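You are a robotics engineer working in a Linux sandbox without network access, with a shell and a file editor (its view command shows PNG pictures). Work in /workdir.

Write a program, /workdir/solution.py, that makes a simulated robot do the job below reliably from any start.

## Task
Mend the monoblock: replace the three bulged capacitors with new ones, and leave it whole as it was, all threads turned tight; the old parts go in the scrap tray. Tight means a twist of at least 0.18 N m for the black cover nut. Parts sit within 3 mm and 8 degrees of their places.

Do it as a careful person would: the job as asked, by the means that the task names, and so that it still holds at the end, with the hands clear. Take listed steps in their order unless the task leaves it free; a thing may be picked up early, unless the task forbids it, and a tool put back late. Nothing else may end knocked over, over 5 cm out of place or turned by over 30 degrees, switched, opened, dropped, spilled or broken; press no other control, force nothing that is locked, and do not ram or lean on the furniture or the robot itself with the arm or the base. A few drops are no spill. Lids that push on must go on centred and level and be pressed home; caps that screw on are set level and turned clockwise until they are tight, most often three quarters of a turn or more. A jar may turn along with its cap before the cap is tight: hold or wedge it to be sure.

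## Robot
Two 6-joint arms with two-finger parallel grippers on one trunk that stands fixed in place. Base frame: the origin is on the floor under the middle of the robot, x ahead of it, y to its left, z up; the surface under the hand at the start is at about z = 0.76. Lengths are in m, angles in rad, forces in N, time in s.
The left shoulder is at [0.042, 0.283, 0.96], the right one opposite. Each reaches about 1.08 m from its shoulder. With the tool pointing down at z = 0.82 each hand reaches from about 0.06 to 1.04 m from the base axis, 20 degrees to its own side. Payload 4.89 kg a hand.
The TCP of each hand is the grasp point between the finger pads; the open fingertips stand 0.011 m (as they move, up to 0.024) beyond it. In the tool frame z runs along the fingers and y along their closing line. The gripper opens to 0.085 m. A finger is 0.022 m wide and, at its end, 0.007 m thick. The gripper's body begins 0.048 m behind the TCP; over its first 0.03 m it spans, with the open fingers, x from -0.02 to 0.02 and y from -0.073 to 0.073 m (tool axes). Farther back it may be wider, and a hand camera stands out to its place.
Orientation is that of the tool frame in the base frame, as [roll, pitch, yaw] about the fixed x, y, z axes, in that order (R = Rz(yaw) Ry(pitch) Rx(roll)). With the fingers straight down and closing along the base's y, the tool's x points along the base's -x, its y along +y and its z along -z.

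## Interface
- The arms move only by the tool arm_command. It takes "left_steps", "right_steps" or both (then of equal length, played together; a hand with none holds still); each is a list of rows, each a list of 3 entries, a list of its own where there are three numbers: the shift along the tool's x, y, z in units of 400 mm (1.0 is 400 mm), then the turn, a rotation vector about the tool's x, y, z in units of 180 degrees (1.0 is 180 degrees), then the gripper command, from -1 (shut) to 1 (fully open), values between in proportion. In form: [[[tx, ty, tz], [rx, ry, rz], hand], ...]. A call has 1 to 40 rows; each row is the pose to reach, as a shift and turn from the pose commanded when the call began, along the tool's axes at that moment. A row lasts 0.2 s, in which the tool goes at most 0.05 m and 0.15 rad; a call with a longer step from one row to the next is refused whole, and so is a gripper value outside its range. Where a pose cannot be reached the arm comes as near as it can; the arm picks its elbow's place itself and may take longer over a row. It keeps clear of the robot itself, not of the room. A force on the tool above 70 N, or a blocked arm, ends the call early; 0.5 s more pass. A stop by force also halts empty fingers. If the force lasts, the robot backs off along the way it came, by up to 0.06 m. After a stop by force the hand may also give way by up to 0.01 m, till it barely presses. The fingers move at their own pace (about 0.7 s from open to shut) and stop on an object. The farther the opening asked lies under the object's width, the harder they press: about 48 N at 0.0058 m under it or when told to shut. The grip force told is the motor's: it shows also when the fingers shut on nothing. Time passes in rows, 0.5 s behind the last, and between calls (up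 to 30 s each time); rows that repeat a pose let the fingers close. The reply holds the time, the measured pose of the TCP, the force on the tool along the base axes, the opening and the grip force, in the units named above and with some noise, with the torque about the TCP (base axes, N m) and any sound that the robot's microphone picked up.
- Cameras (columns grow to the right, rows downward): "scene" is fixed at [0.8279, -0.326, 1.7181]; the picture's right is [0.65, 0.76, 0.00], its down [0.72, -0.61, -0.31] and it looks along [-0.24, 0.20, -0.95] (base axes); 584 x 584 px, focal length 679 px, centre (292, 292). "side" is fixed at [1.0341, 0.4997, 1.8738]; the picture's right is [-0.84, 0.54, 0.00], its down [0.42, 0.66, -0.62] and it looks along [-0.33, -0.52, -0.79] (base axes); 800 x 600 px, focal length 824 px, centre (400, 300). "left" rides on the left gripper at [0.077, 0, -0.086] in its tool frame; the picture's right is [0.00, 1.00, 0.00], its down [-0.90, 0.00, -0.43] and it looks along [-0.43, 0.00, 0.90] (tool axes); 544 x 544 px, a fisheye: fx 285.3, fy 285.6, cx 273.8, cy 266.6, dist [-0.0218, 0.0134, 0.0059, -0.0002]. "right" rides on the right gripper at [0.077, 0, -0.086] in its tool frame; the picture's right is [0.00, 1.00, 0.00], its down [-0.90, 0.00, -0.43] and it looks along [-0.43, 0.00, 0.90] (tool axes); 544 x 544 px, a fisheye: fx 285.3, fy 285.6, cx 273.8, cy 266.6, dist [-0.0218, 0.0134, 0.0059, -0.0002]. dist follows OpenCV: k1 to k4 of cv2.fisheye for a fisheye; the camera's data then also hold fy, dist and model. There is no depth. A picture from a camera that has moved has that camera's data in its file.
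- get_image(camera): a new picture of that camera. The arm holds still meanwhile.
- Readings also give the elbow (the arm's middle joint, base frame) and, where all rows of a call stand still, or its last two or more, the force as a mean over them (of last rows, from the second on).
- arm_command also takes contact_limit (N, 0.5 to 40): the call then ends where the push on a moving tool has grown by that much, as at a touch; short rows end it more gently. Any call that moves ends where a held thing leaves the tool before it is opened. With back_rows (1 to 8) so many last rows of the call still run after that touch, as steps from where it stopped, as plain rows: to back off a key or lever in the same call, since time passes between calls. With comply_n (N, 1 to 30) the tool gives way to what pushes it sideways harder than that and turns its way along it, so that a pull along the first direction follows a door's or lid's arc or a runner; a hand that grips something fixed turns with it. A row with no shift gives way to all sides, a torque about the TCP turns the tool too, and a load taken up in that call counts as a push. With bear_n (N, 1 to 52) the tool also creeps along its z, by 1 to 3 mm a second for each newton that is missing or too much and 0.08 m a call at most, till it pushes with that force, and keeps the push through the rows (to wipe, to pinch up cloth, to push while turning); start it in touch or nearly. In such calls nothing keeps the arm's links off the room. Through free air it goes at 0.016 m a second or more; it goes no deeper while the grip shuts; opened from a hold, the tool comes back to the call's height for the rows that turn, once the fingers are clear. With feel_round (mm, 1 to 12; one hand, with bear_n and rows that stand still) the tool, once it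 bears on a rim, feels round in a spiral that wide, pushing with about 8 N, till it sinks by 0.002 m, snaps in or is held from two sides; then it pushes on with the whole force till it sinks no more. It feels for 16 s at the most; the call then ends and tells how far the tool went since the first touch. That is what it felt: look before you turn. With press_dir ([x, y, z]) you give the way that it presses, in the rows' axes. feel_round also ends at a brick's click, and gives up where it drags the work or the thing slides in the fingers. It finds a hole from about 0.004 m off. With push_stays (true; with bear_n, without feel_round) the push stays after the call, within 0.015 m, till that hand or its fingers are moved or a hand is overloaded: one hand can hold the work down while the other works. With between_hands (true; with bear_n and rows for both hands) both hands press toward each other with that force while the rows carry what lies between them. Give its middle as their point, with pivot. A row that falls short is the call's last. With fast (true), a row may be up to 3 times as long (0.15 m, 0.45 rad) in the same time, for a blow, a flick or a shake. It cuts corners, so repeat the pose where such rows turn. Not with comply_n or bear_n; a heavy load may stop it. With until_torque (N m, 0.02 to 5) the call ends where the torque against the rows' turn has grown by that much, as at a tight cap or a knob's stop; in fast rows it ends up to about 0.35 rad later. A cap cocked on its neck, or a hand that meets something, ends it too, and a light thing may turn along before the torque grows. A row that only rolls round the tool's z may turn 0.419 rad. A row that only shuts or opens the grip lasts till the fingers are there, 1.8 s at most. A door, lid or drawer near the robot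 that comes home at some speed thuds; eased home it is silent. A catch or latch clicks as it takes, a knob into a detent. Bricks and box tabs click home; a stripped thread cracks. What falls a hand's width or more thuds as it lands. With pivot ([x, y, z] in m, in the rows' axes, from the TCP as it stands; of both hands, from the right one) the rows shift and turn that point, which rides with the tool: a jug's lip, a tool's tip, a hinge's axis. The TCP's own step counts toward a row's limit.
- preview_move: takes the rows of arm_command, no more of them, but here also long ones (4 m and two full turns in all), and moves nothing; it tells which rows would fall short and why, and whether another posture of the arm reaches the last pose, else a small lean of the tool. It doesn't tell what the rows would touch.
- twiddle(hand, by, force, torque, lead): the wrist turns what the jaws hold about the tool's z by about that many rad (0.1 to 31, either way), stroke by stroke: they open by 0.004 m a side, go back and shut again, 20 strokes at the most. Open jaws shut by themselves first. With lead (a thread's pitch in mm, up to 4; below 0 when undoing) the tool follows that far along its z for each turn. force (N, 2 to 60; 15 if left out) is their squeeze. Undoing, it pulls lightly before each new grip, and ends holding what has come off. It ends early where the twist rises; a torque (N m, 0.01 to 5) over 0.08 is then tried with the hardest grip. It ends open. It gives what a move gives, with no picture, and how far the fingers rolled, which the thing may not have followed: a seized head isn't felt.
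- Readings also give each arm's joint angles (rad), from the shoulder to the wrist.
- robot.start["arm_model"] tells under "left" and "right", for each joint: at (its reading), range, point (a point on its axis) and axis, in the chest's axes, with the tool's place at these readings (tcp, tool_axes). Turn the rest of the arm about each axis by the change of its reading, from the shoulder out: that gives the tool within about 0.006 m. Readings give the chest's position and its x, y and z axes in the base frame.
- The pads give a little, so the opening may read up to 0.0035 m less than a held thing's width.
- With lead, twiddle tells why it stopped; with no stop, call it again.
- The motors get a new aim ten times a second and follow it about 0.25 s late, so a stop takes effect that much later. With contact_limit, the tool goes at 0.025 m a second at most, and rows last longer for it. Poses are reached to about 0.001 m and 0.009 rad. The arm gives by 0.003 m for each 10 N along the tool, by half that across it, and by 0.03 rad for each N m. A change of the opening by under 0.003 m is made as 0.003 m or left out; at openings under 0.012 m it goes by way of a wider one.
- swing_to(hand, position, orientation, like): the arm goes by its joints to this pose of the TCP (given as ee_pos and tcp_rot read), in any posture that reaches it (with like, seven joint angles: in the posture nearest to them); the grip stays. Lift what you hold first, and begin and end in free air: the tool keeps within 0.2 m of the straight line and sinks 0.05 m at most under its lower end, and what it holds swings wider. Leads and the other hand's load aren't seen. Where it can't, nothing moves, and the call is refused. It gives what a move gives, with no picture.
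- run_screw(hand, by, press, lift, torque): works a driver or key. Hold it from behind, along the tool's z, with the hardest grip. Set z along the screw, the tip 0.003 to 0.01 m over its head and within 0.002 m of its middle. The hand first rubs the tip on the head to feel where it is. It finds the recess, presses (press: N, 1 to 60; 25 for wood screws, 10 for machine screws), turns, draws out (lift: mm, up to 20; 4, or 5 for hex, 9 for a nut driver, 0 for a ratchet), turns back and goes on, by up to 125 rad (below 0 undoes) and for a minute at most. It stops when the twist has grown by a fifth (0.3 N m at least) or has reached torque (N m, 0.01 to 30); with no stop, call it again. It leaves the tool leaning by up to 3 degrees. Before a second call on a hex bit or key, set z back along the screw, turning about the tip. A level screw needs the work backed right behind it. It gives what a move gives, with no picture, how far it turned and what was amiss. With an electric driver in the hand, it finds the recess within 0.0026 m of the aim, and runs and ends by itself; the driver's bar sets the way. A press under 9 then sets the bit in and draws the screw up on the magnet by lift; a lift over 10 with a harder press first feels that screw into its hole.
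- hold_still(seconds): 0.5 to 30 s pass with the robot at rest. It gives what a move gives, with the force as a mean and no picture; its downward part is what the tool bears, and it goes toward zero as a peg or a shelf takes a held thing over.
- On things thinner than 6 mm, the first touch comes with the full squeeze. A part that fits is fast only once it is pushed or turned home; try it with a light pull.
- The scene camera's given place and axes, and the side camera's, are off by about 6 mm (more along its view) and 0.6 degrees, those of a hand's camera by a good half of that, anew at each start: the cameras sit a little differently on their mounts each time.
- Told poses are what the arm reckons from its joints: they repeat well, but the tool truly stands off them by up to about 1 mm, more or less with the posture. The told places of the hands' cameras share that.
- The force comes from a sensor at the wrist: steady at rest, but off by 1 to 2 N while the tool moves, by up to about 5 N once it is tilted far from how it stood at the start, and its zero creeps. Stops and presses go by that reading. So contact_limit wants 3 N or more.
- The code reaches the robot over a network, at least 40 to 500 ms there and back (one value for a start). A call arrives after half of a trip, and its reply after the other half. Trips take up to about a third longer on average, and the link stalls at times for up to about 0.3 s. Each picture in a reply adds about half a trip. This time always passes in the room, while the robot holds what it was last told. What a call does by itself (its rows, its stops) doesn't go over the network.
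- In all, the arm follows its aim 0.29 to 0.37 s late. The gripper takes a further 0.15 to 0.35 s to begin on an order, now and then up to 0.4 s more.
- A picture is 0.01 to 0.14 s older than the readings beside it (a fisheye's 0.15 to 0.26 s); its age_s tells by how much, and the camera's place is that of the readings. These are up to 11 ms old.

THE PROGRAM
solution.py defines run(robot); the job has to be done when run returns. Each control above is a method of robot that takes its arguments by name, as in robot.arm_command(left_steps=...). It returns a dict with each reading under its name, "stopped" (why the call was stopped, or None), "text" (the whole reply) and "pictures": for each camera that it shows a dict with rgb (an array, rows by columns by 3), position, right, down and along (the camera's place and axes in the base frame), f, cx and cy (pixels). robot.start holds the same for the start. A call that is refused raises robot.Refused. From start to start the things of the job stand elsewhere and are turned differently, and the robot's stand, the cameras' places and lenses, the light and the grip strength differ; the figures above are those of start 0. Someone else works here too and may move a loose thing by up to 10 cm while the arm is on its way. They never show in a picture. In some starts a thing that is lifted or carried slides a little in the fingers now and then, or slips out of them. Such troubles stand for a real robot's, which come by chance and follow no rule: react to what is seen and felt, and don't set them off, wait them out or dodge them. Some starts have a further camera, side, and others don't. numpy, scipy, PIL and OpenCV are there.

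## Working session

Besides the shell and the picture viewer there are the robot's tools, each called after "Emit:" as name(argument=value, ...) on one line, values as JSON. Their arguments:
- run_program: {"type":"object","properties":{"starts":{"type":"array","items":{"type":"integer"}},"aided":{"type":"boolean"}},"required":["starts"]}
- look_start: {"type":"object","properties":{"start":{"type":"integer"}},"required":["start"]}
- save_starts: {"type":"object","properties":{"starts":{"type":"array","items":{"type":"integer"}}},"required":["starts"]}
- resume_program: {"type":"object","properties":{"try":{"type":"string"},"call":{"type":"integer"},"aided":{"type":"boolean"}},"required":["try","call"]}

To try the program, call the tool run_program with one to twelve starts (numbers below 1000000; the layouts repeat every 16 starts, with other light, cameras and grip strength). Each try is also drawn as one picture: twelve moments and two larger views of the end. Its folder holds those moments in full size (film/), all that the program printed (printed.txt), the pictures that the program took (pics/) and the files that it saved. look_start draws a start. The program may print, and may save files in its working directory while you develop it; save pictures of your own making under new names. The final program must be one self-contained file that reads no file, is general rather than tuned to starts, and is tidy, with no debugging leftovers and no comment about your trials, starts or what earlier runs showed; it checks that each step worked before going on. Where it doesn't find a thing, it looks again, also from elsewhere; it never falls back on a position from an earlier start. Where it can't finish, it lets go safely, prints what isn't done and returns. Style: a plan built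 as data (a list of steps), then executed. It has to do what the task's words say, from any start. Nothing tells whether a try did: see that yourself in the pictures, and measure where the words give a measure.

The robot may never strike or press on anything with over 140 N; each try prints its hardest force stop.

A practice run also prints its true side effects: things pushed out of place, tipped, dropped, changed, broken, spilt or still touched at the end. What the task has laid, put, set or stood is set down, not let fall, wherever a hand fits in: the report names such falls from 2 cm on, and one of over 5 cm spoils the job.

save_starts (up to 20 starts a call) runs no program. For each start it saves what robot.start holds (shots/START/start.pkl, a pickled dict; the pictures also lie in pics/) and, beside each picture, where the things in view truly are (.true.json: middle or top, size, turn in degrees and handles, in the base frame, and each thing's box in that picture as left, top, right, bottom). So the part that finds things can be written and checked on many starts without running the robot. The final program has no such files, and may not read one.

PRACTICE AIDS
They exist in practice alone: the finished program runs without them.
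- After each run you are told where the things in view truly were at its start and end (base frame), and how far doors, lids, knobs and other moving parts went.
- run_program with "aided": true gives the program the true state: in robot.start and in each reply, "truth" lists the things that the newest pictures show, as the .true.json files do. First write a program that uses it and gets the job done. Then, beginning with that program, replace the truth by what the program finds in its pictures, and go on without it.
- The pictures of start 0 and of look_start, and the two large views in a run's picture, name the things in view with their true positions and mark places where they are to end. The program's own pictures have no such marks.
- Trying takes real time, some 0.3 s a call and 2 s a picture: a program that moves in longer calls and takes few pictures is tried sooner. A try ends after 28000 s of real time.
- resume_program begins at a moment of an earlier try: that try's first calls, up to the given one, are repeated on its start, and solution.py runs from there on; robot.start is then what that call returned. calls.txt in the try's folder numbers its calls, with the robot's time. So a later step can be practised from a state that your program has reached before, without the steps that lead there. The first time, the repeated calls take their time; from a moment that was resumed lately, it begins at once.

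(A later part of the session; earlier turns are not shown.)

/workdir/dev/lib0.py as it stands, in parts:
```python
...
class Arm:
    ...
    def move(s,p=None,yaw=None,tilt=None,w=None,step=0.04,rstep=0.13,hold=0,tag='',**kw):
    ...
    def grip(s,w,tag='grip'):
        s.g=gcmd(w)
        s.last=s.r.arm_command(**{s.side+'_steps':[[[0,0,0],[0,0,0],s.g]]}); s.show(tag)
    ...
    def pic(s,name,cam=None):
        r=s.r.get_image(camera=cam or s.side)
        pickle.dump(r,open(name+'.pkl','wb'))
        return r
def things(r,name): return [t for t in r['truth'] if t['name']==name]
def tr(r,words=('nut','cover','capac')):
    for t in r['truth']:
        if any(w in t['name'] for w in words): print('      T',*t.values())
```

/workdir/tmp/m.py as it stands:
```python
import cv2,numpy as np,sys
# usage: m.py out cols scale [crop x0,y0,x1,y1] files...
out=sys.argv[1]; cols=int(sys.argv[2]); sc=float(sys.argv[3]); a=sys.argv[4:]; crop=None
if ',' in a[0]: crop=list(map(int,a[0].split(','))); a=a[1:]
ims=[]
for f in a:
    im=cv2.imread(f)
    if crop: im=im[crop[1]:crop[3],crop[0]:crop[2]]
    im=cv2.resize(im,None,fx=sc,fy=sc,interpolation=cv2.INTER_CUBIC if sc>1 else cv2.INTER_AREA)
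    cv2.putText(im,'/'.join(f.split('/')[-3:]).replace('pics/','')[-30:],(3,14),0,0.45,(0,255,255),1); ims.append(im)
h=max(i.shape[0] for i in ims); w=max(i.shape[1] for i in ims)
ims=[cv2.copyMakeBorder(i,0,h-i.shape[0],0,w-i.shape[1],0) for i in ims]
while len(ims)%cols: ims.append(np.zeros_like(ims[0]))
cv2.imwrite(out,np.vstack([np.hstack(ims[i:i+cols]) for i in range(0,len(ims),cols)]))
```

```bash
cd /workdir; R=$(ls -d runs/*|tail -1); cut -c1-220 $R/printed.txt | grep -v '^\[{'; tail -3 $R/calls.txt; ls $R/pics | grep png; python3 -c "
import pickle
for t in pickle.load(open('$R/c3.pkl','rb'))['truth']: print(t)"
```

```text
 t 461.4 p [0.7003 0.2058 0.9395] rot [-3.138  0.002 -1.565] F [ 0.5  0.  -3.8] T [0.02 0.04 0.02] w 0.0121 47.7
      T finned cover [0.701, 0.205, 0.897] [0.2, 0.13, 0.066] -90.0 0 [0.863, 0.93]
      T black cover nut [0.72, -0.25, 0.779] [0.024, 0.024, 0.014] -91.0 0 [0.772, 0.786]
      T black cover nut [0.721, -0.19, 0.779] [0.024, 0.024, 0.014] -88.0 0 [0.772, 0.786]
 t 462.8 p [0.7008 0.2055 0.8579] rot [-3.138  0.004 -1.565] F [ 0.6 -0.9 -3.4] T [ 0.13  0.06 -0.01] w 0.0121 47.5
 t 464.4 p [0.7009 0.2055 0.8473] rot [-3.138  0.002 -1.567] F [ 0.4 -0.9 -2.2] T [0.13 0.11 0.06] w 0.0121 47.7
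     ["stopped in row 5 (right hand): the force on the tool changed by as much as was asked; the commanded pose now lies on the row's line, as far along as the tool got"]
grip t 465.7 p [0.7009 0.2055 0.8473] rot [-3.138  0.002 -1.565] F [ 0.6 -0.5  0.2] T [0.06 0.06 0.02] w 0.0403 0.2
 t 467.1 p [0.6994 0.2053 0.9299] rot [-3.138  0.002 -1.565] F [ 0.3 -0.8 -0.1] T [0.1  0.02 0.01] w 0.0403 0.0
 t 470.4 p [ 0.7596 -0.0105  0.9307] rot [ 3.138  0.    -3.141] F [0.7 0.3 0.2] T [-0.04  0.06  0.01] w 0.0403 0.2
 t 472.2 p [ 0.8    -0.01    0.8854] rot [ 3.141 -0.003 -3.14 ] F [0.7 0.  0. ] T [0.   0.08 0.02] w 0.0849 0.1
 t 475.5 p [0.738  0.0397 0.9004] rot [-3.14  -0.002 -1.571] F [ 0.3 -0.7  0.2] T [0.09 0.03 0.01] w 0.0849 0.1
 t 478.9 p [ 0.6996 -0.0101  0.8861] rot [ 3.14  -0.002  0.   ] F [0.4 0.  0.1] T [0.01 0.02 0.  ] w 0.0849 0.1
 t 482.3 p [ 0.6592 -0.2     0.9511] rot [ 3.142 -0.002 -1.571] F [ 0.4 -0.3  0. ] T [0.04 0.04 0.  ] w 0.0849 0.2
75 479.0 s get_image
76 482.3 s arm_command
77 482.3 s get_image
077_side.png
079_right.png
085_right.png
087_right.png
090_right.png
092_right.png
094_scene.png
{'name': 'clamp bar', 'centre': [0.76, -0.01, 0.834], 'size': [0.152, 0.018, 0.017], 'yaw': -90.0, 'tilt': 0, 'foot_top_z': [0.826, 0.843]}
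{'name': 'finned cover', 'centre': [0.701, 0.205, 0.805], 'size': [0.2, 0.13, 0.066], 'yaw': -90.0, 'tilt': 0, 'foot_top_z': [0.772, 0.838]}
{'name': 'new capacitor', 'centre': [0.645, -0.253, 0.785], 'size': [0.025, 0.025, 0.037], 'yaw': 47.0, 'tilt': 90, 'foot_top_z': [0.771, 0.798]}
{'name': 'new capacitor', 'centre': [0.845, -0.19, 0.778], 'size': [0.025, 0.025, 0.037], 'yaw': -49.0, 'tilt': 180, 'foot_top_z': [0.76, 0.797]}
{'name': 'new capacitor', 'centre': [0.646, -0.161, 0.785], 'size': [0.025, 0.025, 0.037], 'yaw': 46.0, 'tilt': 90, 'foot_top_z': [0.771, 0.798]}
{'name': 'black cover nut', 'centre': [0.72, -0.25, 0.779], 'size': [0.024, 0.024, 0.014], 'yaw': -91.0, 'tilt': 0, 'foot_top_z': [0.772, 0.786]}
{'name': 'black cover nut', 'centre': [0.721, -0.19, 0.779], 'size': [0.024, 0.024, 0.014], 'yaw': -88.0, 'tilt': 0, 'foot_top_z': [0.772, 0.786]}
{'name': 'bulged capacitor', 'centre': [0.76, 0.032, 0.806], 'size': [0.025, 0.025, 0.037], 'yaw': -90.0, 'tilt': 0, 'foot_top_z': [0.787, 0.824]}
{'name': 'bulged capacitor', 'centre': [0.76, -0.01, 0.806], 'size': [0.025, 0.025, 0.037], 'yaw': -90.0, 'tilt': 0, 'foot_top_z': [0.787, 0.824]}
{'name': 'bulged capacitor', 'centre': [0.76, -0.052, 0.806], 'size': [0.025, 0.025, 0.037], 'yaw': -90.0, 'tilt': 0, 'foot_top_z': [0.787, 0.824]}
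{'name': 'scrap tray', 'top': [0.723, -0.342, 0.776], 'size': [0.086, 0.14], 'yaw': -90.0}
{'name': 'monoblock chassis', 'centre': [0.738, -0.007, 0.813], 'size': [0.207, 0.13, 0.083], 'yaw': -90.0, 'tilt': 0, 'foot_top_z': [0.772, 0.855]}
{'name': 'teal job board', 'centre': [0.708, -0.03, 0.772], 'size': [0.74, 0.23, 0.025], 'yaw': -90.0, 'tilt': 0, 'foot_top_z': [0.76, 0.785]}
{'name': 'insulating tape', 'centre': [0.89, -0.05, 0.769], 'size': [0.062, 0.062, 0.019], 'yaw': -90.0, 'tilt': 0, 'foot_top_z': [0.76, 0.779]}
{'name': 'pliers', 'centre': [0.94, 0.042, 0.768], 'size': [0.173, 0.04, 0.016], 'yaw': -10.0, 'tilt': 1, 'foot_top_z': [0.758, 0.777], 'handles': [[0.901, 0.057, 0.767]]}
{'name': 'block battery', 'centre': [0.87, -0.152, 0.768], 'size': [0.049, 0.026, 0.017], 'yaw': -80.0, 'tilt': 0, 'foot_top_z': [0.76, 0.777]}
```

```bash
cd /workdir; P=runs/007_start0/pics; python3 tmp/m.py tmp/a.jpg 2 1.9 20,0,524,420 $P/085_right.png $P/087_right.png $P/090_right.png $P/092_right.png
```

```text
(no output)
```

View /workdir/tmp/a.jpg

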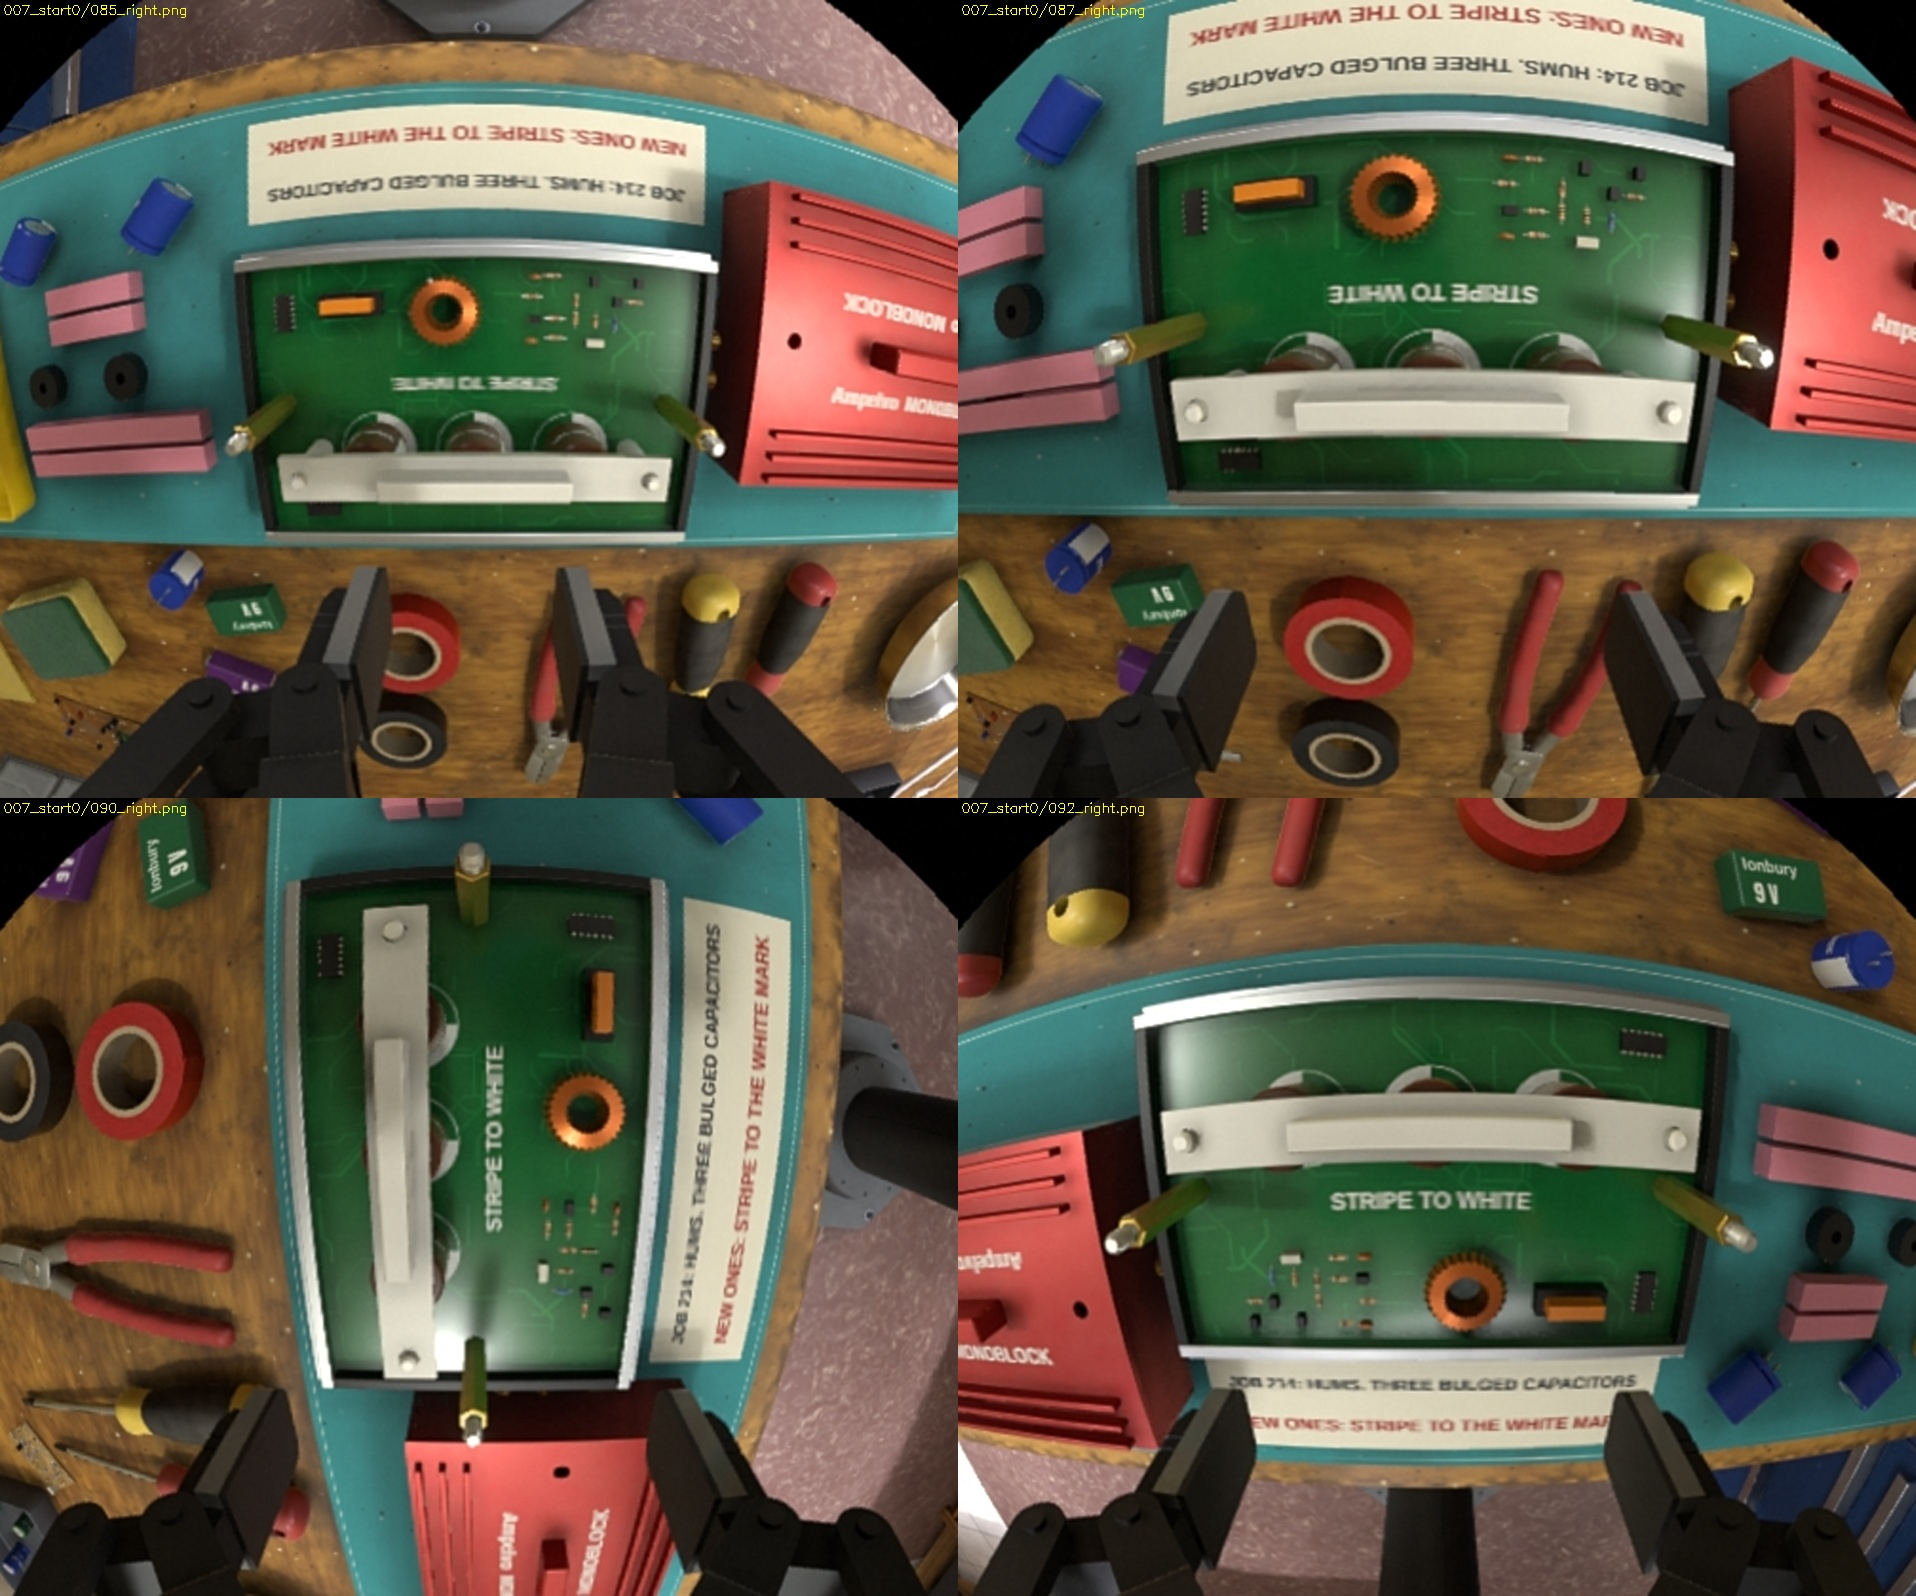

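```bash
cd /workdir; cat dev/lib0.py > solution.py; cat >> solution.py <<'E'
def run(robot):
    R=Arm(robot,'right'); L=Arm(robot,'left')
    R.move([0.76,-0.01,0.90],np.pi/2,w=0.03)
    R.move([0.76,-0.01,0.855]); R.pic('d0')
    R.grip(0.0)
    for z in [0.857,0.859,0.862,0.866,0.872]:
        R.move([0.76,-0.01,z],hold=2)
    R.move([0.76,-0.01,0.92]); tr(R.pic('d1'),['bar','bulg'])
    R.move([0.635,-0.01,0.92])
    R.move([0.635,-0.01,0.815])
    R.move([0.635,-0.01,0.79],step=0.004,contact_limit=4)
    R.grip(0.03)
    R.move([0.635,-0.01,0.90])
    R.move([0.76,-0.01,0.90],w=0.045); tr(R.pic('d2'),['bar','bulg'])
    R.move([0.76,-0.052,0.87]); R.pic('d3')
    R.move([0.76,-0.052,0.826]); R.pic('d4')
    R.grip(0.0)
    for z in [0.828,0.830,0.832,0.835,0.84]:
        R.move([0.76,-0.052,z],hold=2)
    R.move([0.76,-0.052,0.89]); tr(R.pic('d5'),['bar','bulg'])
    R.move([0.80,-0.052,0.89],0); R.pic('d6')
    R.move([0.723,-0.342,0.89],np.pi/2)
    R.move([0.723,-0.342,0.825])
    R.move([0.723,-0.342,0.80],step=0.004,contact_limit=4)
    R.grip(0.04)
    R.move([0.723,-0.342,0.89]);tr(R.pic('d7'),['bar','bulg'])
    R.move([0.80,-0.052,0.89],0)
    R.move([0.83,-0.052,0.84],0); R.pic('d8')
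E
```

```text
(no output)
```

Emit:
resume_program(try="runs/007_start0", call=77, aided=true)

```text
start 0: the program ran to its end; ended at 532 s after 41 calls; force stops 0; side effects: none; picture: runs/008_start0/film.png
truly, at the start (base frame, m): finned cover middle [0.738, -0.01, 0.835], turned -90.0 degrees; new capacitor middle [0.645, -0.253, 0.784], turned 47.0 degrees; new capacitor middle [0.845, -0.19, 0.778], turned -49.0 degrees; new capacitor middle [0.646, -0.162, 0.784], turned 46.0 degrees; black cover nut middle [0.738, 0.073, 0.855], turned -90.0 degrees; black cover nut middle [0.738, -0.093, 0.855], turned -90.0 degrees; scrap tray top [0.723, -0.342, 0.776], turned -90.0 degrees; scrap tray middle [0.723, -0.342, 0.784], turned -90.0 degrees; monoblock chassis middle [0.738, -0.007, 0.813], turned -90.0 degrees; teal job board middle [0.708, -0.03, 0.772], turned -90.0 degrees; cross screwdriver middle [0.94, 0.19, 0.775], turned -6.0 degrees; flat screwdriver middle [0.95, 0.135, 0.775], turned 5.0 degrees; sponge middle [0.9, -0.32, 0.776]; steel parts dish middle [0.92, 0.37, 0.781], turned -90.0 degrees; pliers middle [0.94, 0.042, 0.768], turned -10.0 degrees; insulating tape middle [0.89, -0.05, 0.769], turned -90.0 degrees
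truly, at the end (base frame, m): clamp bar middle [0.635, -0.01, 0.78], turned -90.0 degrees; finned cover middle [0.701, 0.204, 0.805], turned -90.0 degrees; new capacitor middle [0.645, -0.253, 0.785], turned 47.0 degrees; new capacitor middle [0.845, -0.19, 0.778], turned -49.0 degrees; new capacitor middle [0.646, -0.161, 0.785], turned 46.0 degrees; black cover nut middle [0.72, -0.25, 0.779], turned -91.0 degrees; black cover nut middle [0.721, -0.19, 0.779], turned -88.0 degrees; bulged capacitor middle [0.768, 0.017, 0.806], turned -89.0 degrees; bulged capacitor middle [0.769, -0.025, 0.806], turned -89.0 degrees; bulged capacitor middle [0.744, -0.342, 0.789], turned -90.0 degrees; scrap tray top [0.723, -0.342, 0.776], turned -90.0 degrees; insulating tape middle [0.89, -0.05, 0.769], turned -90.0 degrees; monoblock chassis middle [0.747, -0.022, 0.813], turned -89.0 degrees; block battery middle [0.87, -0.152, 0.768], turned -80.0 degrees; teal job board middle [0.708, -0.03, 0.772], turned -90.0 degrees; pliers middle [0.94, 0.042, 0.768], turned -10.0 degrees
0.2 -0.1 -5. ] T [ 0.02 -0.05  0.  ] w 0.0248 47.8
 t 510.3 p [ 0.7601 -0.0518  0.8261] rot [ 3.135  0.    -1.571] F [ -0.2   0.1 -10.1] T [0.01 0.   0.  ] w 0.0248 48.0
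 t 511.5 p [ 0.7601 -0.0516  0.8279] rot [ 3.135  0.002 -1.571] F [ -0.9   0.7 -10.1] T [ 0.04 -0.05  0.01] w 0.0248 48.1
 t 512.8 p [ 0.76   -0.0511  0.8303] rot [ 3.135  0.002 -1.571] F [ -0.7   1.6 -10.4] T [ 0.03  0.03 -0.01] w 0.0248 48.1
 t 514.1 p [ 0.7594 -0.051   0.839 ] rot [ 3.133  0.003 -1.571] F [ -1.    3.  -11.5] T [ 0.1   0.05 -0.04] w 0.0248 47.9
 t 515.5 p [ 0.7603 -0.0514  0.8892] rot [ 3.136  0.    -1.571] F [ 0.4 -0.6  0.2] T [0.09 0.03 0.01] w 0.0248 48.2
     ['heard: pop']
      T clamp bar [0.635, -0.01, 0.78] [0.152, 0.018, 0.017] -90.0 0 [0.772, 0.789]
      T bulged capacitor [0.768, 0.017, 0.806] [0.025, 0.025, 0.037] -89.0 0 [0.787, 0.824]
      T bulged capacitor [0.769, -0.025, 0.806] [0.025, 0.025, 0.037] -89.0 1 [0.787, 0.824]
      T bulged capacitor [0.76, -0.052, 0.87] [0.025, 0.025, 0.037] -90.0 0 [0.851, 0.888]
 t 518.9 p [ 0.8003 -0.0515  0.889 ] rot [ 3.136 -0.002  3.14 ] F [ 0.1 -0.6 -0.3] T [ 0.09 -0.01  0.  ] w 0.0248 47.7
 t 522.3 p [ 0.7231 -0.3422  0.8896] rot [ 3.138  0.002 -1.574] F [ 0.5 -0.3  0.1] T [0.04 0.06 0.01] w 0.0248 48.1
 t 523.4 p [ 0.7232 -0.3418  0.8241] rot [ 3.138  0.    -1.576] F [ 0.8 -0.6  0.4] T [0.09 0.08 0.  ] w 0.0248 47.4
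 t 524.9 p [ 0.7233 -0.3417  0.8144] rot [ 3.138  0.    -1.567] F [ 0.4 -0.1  0.7] T [0.03 0.02 0.02] w 0.0248 47.9
     ["stopped in row 5 (right hand): the force on the tool changed by as much as was asked; the commanded pose now lies on the row's line, as far along as the tool got"]
grip t 526.2 p [ 0.7233 -0.3417  0.8143] rot [ 3.138  0.    -1.567] F [ 0.3 -0.2  0.1] T [0.03 0.02 0.01] w 0.0403 0.0
 t 527.2 p [ 0.7224 -0.3424  0.8901] rot [-3.14   0.    -1.567] F [ 0.5 -0.5  0.1] T [0.07 0.06 0.  ] w 0.0403 0.0
      T clamp bar [0.635, -0.01, 0.78] [0.152, 0.018, 0.017] -90.0 0 [0.772, 0.789]
      T bulged capacitor [0.768, 0.017, 0.806] [0.025, 0.025, 0.037] -89.0 0 [0.787, 0.824]
      T bulged capacitor [0.769, -0.025, 0.806] [0.025, 0.025, 0.037] -89.0 0 [0.787, 0.824]
      T bulged capacitor [0.744, -0.342, 0.789] [0.025, 0.025, 0.037] -90.0 90 [0.776, 0.801]
 t 530.8 p [ 0.8008 -0.0526  0.8902] rot [-3.14   0.003  3.14 ] F [ 0.1 -0.2  0. ] T [0.02 0.   0.01] w 0.0403 0.2
 t 531.9 p [ 0.8306 -0.0526  0.8407] rot [-3.14   0.001  3.14 ] F [-0.2  0.   0.9] T [ 0.   -0.05  0.02] w 0.0403 0.0
```

```bash
cd /workdir; R=$(ls -d runs/*|tail -1); cut -c1-220 $R/printed.txt | head -30; tail -3 $R/calls.txt; ls $R/pics | grep png
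```

```text
 t 484.3 p [ 0.7603 -0.0089  0.9   ] rot [ 3.142 -0.004 -1.571] F [ 0.1 -0.4  0.1] T [ 0.05 -0.01  0.01] w 0.0301 0.1
 t 485.3 p [ 0.7607 -0.0088  0.8552] rot [-3.14   0.    -1.571] F [ 0.4 -0.6  0.4] T [0.1  0.01 0.02] w 0.0295 0.0
grip t 486.9 p [ 0.7606 -0.0089  0.8553] rot [-3.14   0.    -1.571] F [ 0.5 -0.6  0.6] T [0.09 0.03 0.02] w 0.0081 47.7
 t 488.2 p [ 0.7607 -0.0092  0.8572] rot [-3.14   0.    -1.571] F [ 0.2 -0.1  0.3] T [0.02 0.   0.01] w 0.0081 47.5
 t 489.5 p [ 0.7607 -0.009   0.8591] rot [-3.14   0.    -1.571] F [ 0.2 -0.1  0.4] T [0.02 0.01 0.  ] w 0.0081 47.6
 t 490.8 p [ 0.7608 -0.0091  0.8625] rot [-3.14   0.    -1.571] F [ 0.2 -0.6 -0.1] T [0.08 0.   0.01] w 0.0081 47.6
 t 492.0 p [ 0.7605 -0.0095  0.8663] rot [-3.14   0.    -1.571] F [ 0.5 -0.7 -0.6] T [ 0.09  0.04 -0.01] w 0.0081 47.5
 t 493.3 p [ 0.7608 -0.0093  0.8723] rot [-3.14   0.    -1.571] F [ 0.1 -0.4  0.1] T [ 0.04 -0.01 -0.02] w 0.0081 47.9
 t 494.4 p [ 0.7604 -0.0093  0.9204] rot [-3.14   0.    -1.571] F [ 0.5 -0.6 -0.9] T [0.08 0.06 0.01] w 0.0081 47.6
      T clamp bar [0.76, -0.01, 0.899] [0.152, 0.018, 0.017] -90.0 0 [0.891, 0.908]
      T bulged capacitor [0.76, 0.032, 0.806] [0.025, 0.025, 0.037] -90.0 0 [0.787, 0.824]
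      T bulged capacitor [0.76, -0.01, 0.806] [0.025, 0.025, 0.037] -90.0 0 [0.787, 0.824]
      T bulged capacitor [0.76, -0.052, 0.806] [0.025, 0.025, 0.037] -90.0 0 [0.787, 0.824]
 t 496.0 p [ 0.6349 -0.0094  0.9202] rot [-3.14   0.    -1.571] F [ 0.9  0.1 -0.5] T [-0.01  0.11  0.01] w 0.0081 48.1
 t 497.3 p [ 0.6355 -0.009   0.8156] rot [-3.138  0.    -1.571] F [0.5 0.1 0.3] T [-0.01  0.03  0.01] w 0.0081 47.8
 t 499.1 p [ 0.6354 -0.009   0.8018] rot [-3.14   0.    -1.571] F [-0.1 -0.4  0.9] T [0.13 0.01 0.04] w 0.0081 47.6
     ["stopped in row 6 (right hand): the force on the tool changed by as much as was asked; the commanded pose now lies on the row's line, as far along as the tool got"]
grip t 500.4 p [ 0.6354 -0.009   0.8018] rot [-3.14   0.    -1.571] F [ 0.3 -0.5  0.9] T [0.05 0.01 0.02] w 0.0295 0.1
 t 501.7 p [ 0.6351 -0.0092  0.8997] rot [ 3.138  0.    -1.571] F [ 0.2 -0.6  0. ] T [0.08 0.02 0.  ] w 0.0295 0.0
 t 503.2 p [ 0.7601 -0.0098  0.8993] rot [ 3.135  0.    -1.569] F [ 0.4 -0.5  0. ] T [0.06 0.03 0.  ] w 0.045 0.1
      T clamp bar [0.635, -0.01, 0.78] [0.152, 0.018, 0.017] -90.0 0 [0.772, 0.789]
      T bulged capacitor [0.76, 0.032, 0.806] [0.025, 0.025, 0.037] -90.0 0 [0.787, 0.824]
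      T bulged capacitor [0.76, -0.01, 0.806] [0.025, 0.025, 0.037] -90.0 0 [0.787, 0.824]
      T bulged capacitor [0.76, -0.052, 0.806] [0.025, 0.025, 0.037] -90.0 0 [0.787, 0.824]
 t 504.3 p [ 0.7602 -0.0515  0.8698] rot [ 3.136  0.002 -1.571] F [ 1.  -0.3  0.3] T [0.02 0.13 0.  ] w 0.045 0.2
 t 505.5 p [ 0.7599 -0.0518  0.8253] rot [ 3.136  0.    -1.571] F [-0.2  0.   0.3] T [ 0.   -0.04 -0.01] w 0.045 0.0
grip t 507.7 p [ 0.76   -0.0519  0.8256] rot [ 3.138  0.    -1.571] F [ 1.2 -0.2  0.4] T [0.03 0.01 0.01] w 0.0248 48.0
 t 509.0 p [ 0.7601 -0.0519  0.8256] rot [ 3.136  0.    -1.571] F [ 0.2 -0.1 -5. ] T [ 0.02 -0.05  0.  ] w 0.0248 47.8
 t 510.3 p [ 0.7601 -0.0518  0.8261] rot [ 3.135  0.    -1.571] F [ -0.2   0.1 -10.1] T [0.01 0.   0.  ] w 0.0248 48.0
 t 511.5 p [ 0.7601 -0.0516  0.8279] rot [ 3.135  0.002 -1.571] F [ -0.9   0.7 -10.1] T [ 0.04 -0.05  0.01] w 0.0248 48.1
116 530.8 s arm_command
117 531.9 s arm_command
118 532.0 s get_image
095_scene.png
098_right.png
106_right.png
113_right.png
115_right.png
117_right.png
126_right.png
128_right.png
134_right.png
137_right.png
```

```bash
cd /workdir; P=runs/008_start0/pics; python3 tmp/m.py tmp/a.jpg 3 1.3 20,0,524,440 $P/106_right.png $P/113_right.png $P/117_right.png $P/126_right.png $P/128_right.png $P/137_right.png; python3 tmp/m.py tmp/b.jpg 1 4 150,100,500,330 $P/137_right.png
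```

```text
(no output)
```

View /workdir/tmp/a.jpg

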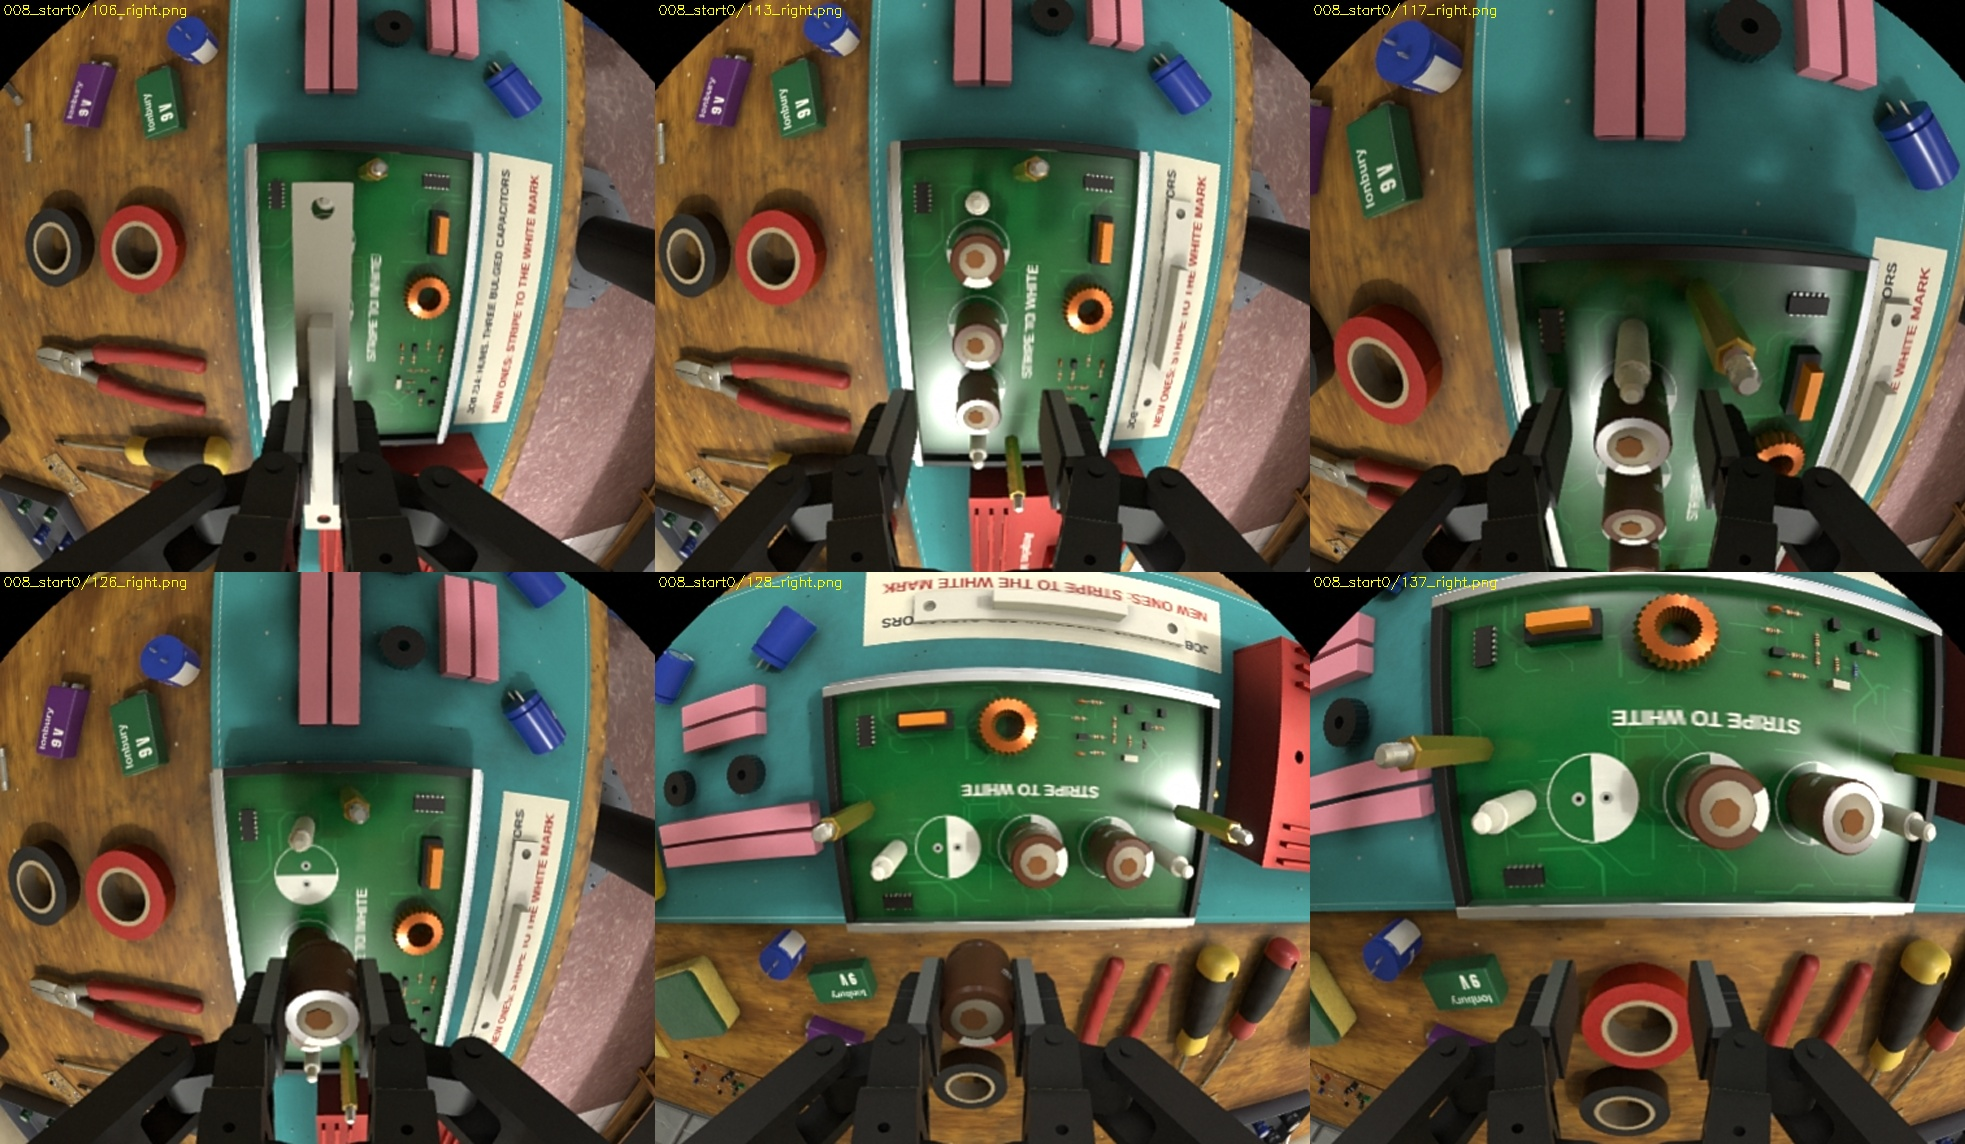

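View /workdir/tmp/b.jpg

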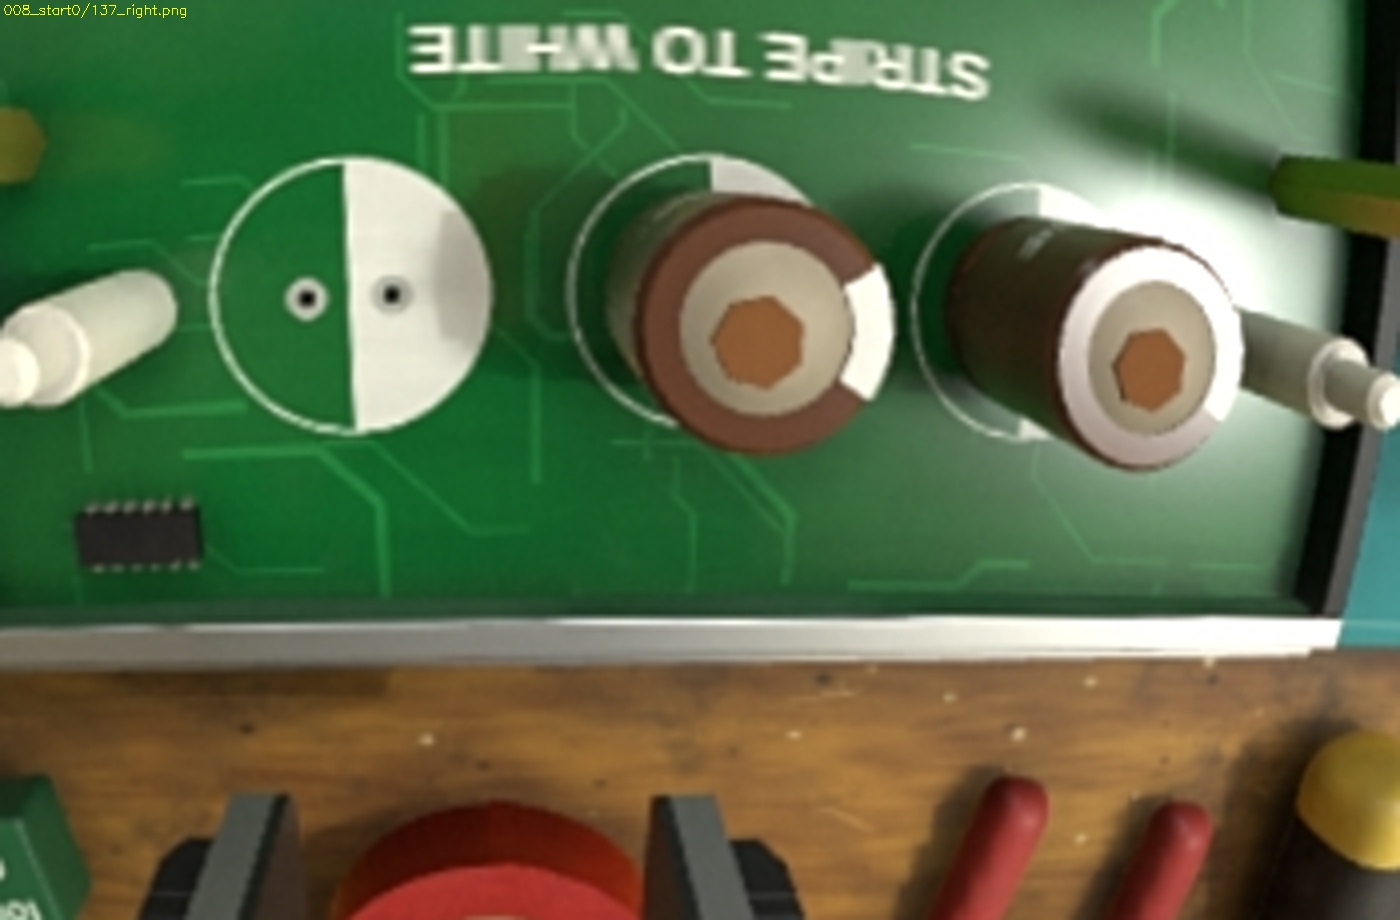

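```bash
cd /workdir; cat dev/lib0.py > solution.py; cat >> solution.py <<'E'
def run(robot):
    t0=time.time()
    R=Arm(robot,'right'); L=Arm(robot,'left')
    c=np.array(things(robot.start,'finned cover')[0]['centre'])
    L.move([0.55,0.45,1.05])
    k=[0]
    def look(p,yaw,tilt=0,w=None):
        R.move([c[0]+p[0],c[1]+p[1],p[2]],yaw,tilt,hold=2,w=w); R.pic('k%02d'%k[0]); k[0]+=1
    look([-0.06,-0.2,0.93],-1.57)
    look([-0.06,-0.2,0.93],0)
    look([-0.06,-0.2,0.93],1.57)
    look([-0.06,-0.2,0.93],2.9)
    look([-0.06,-0.2,0.86],1.57,w=0.05)
    look([-0.06,-0.2,0.86],0,w=0.025)
    look([0.02,-0.2,0.88],0,w=0.0)
    look([-0.06,-0.2,0.88],0,-0.5,w=0.085)
    look([-0.06,-0.2,0.90],0,0.5)
    look([-0.06,-0.2,0.90],1.2,0.5)
    look([-0.0,-0.083,0.91],0,0)
    print('real',time.time()-t0, t0)
E
```

```text
(no output)
```

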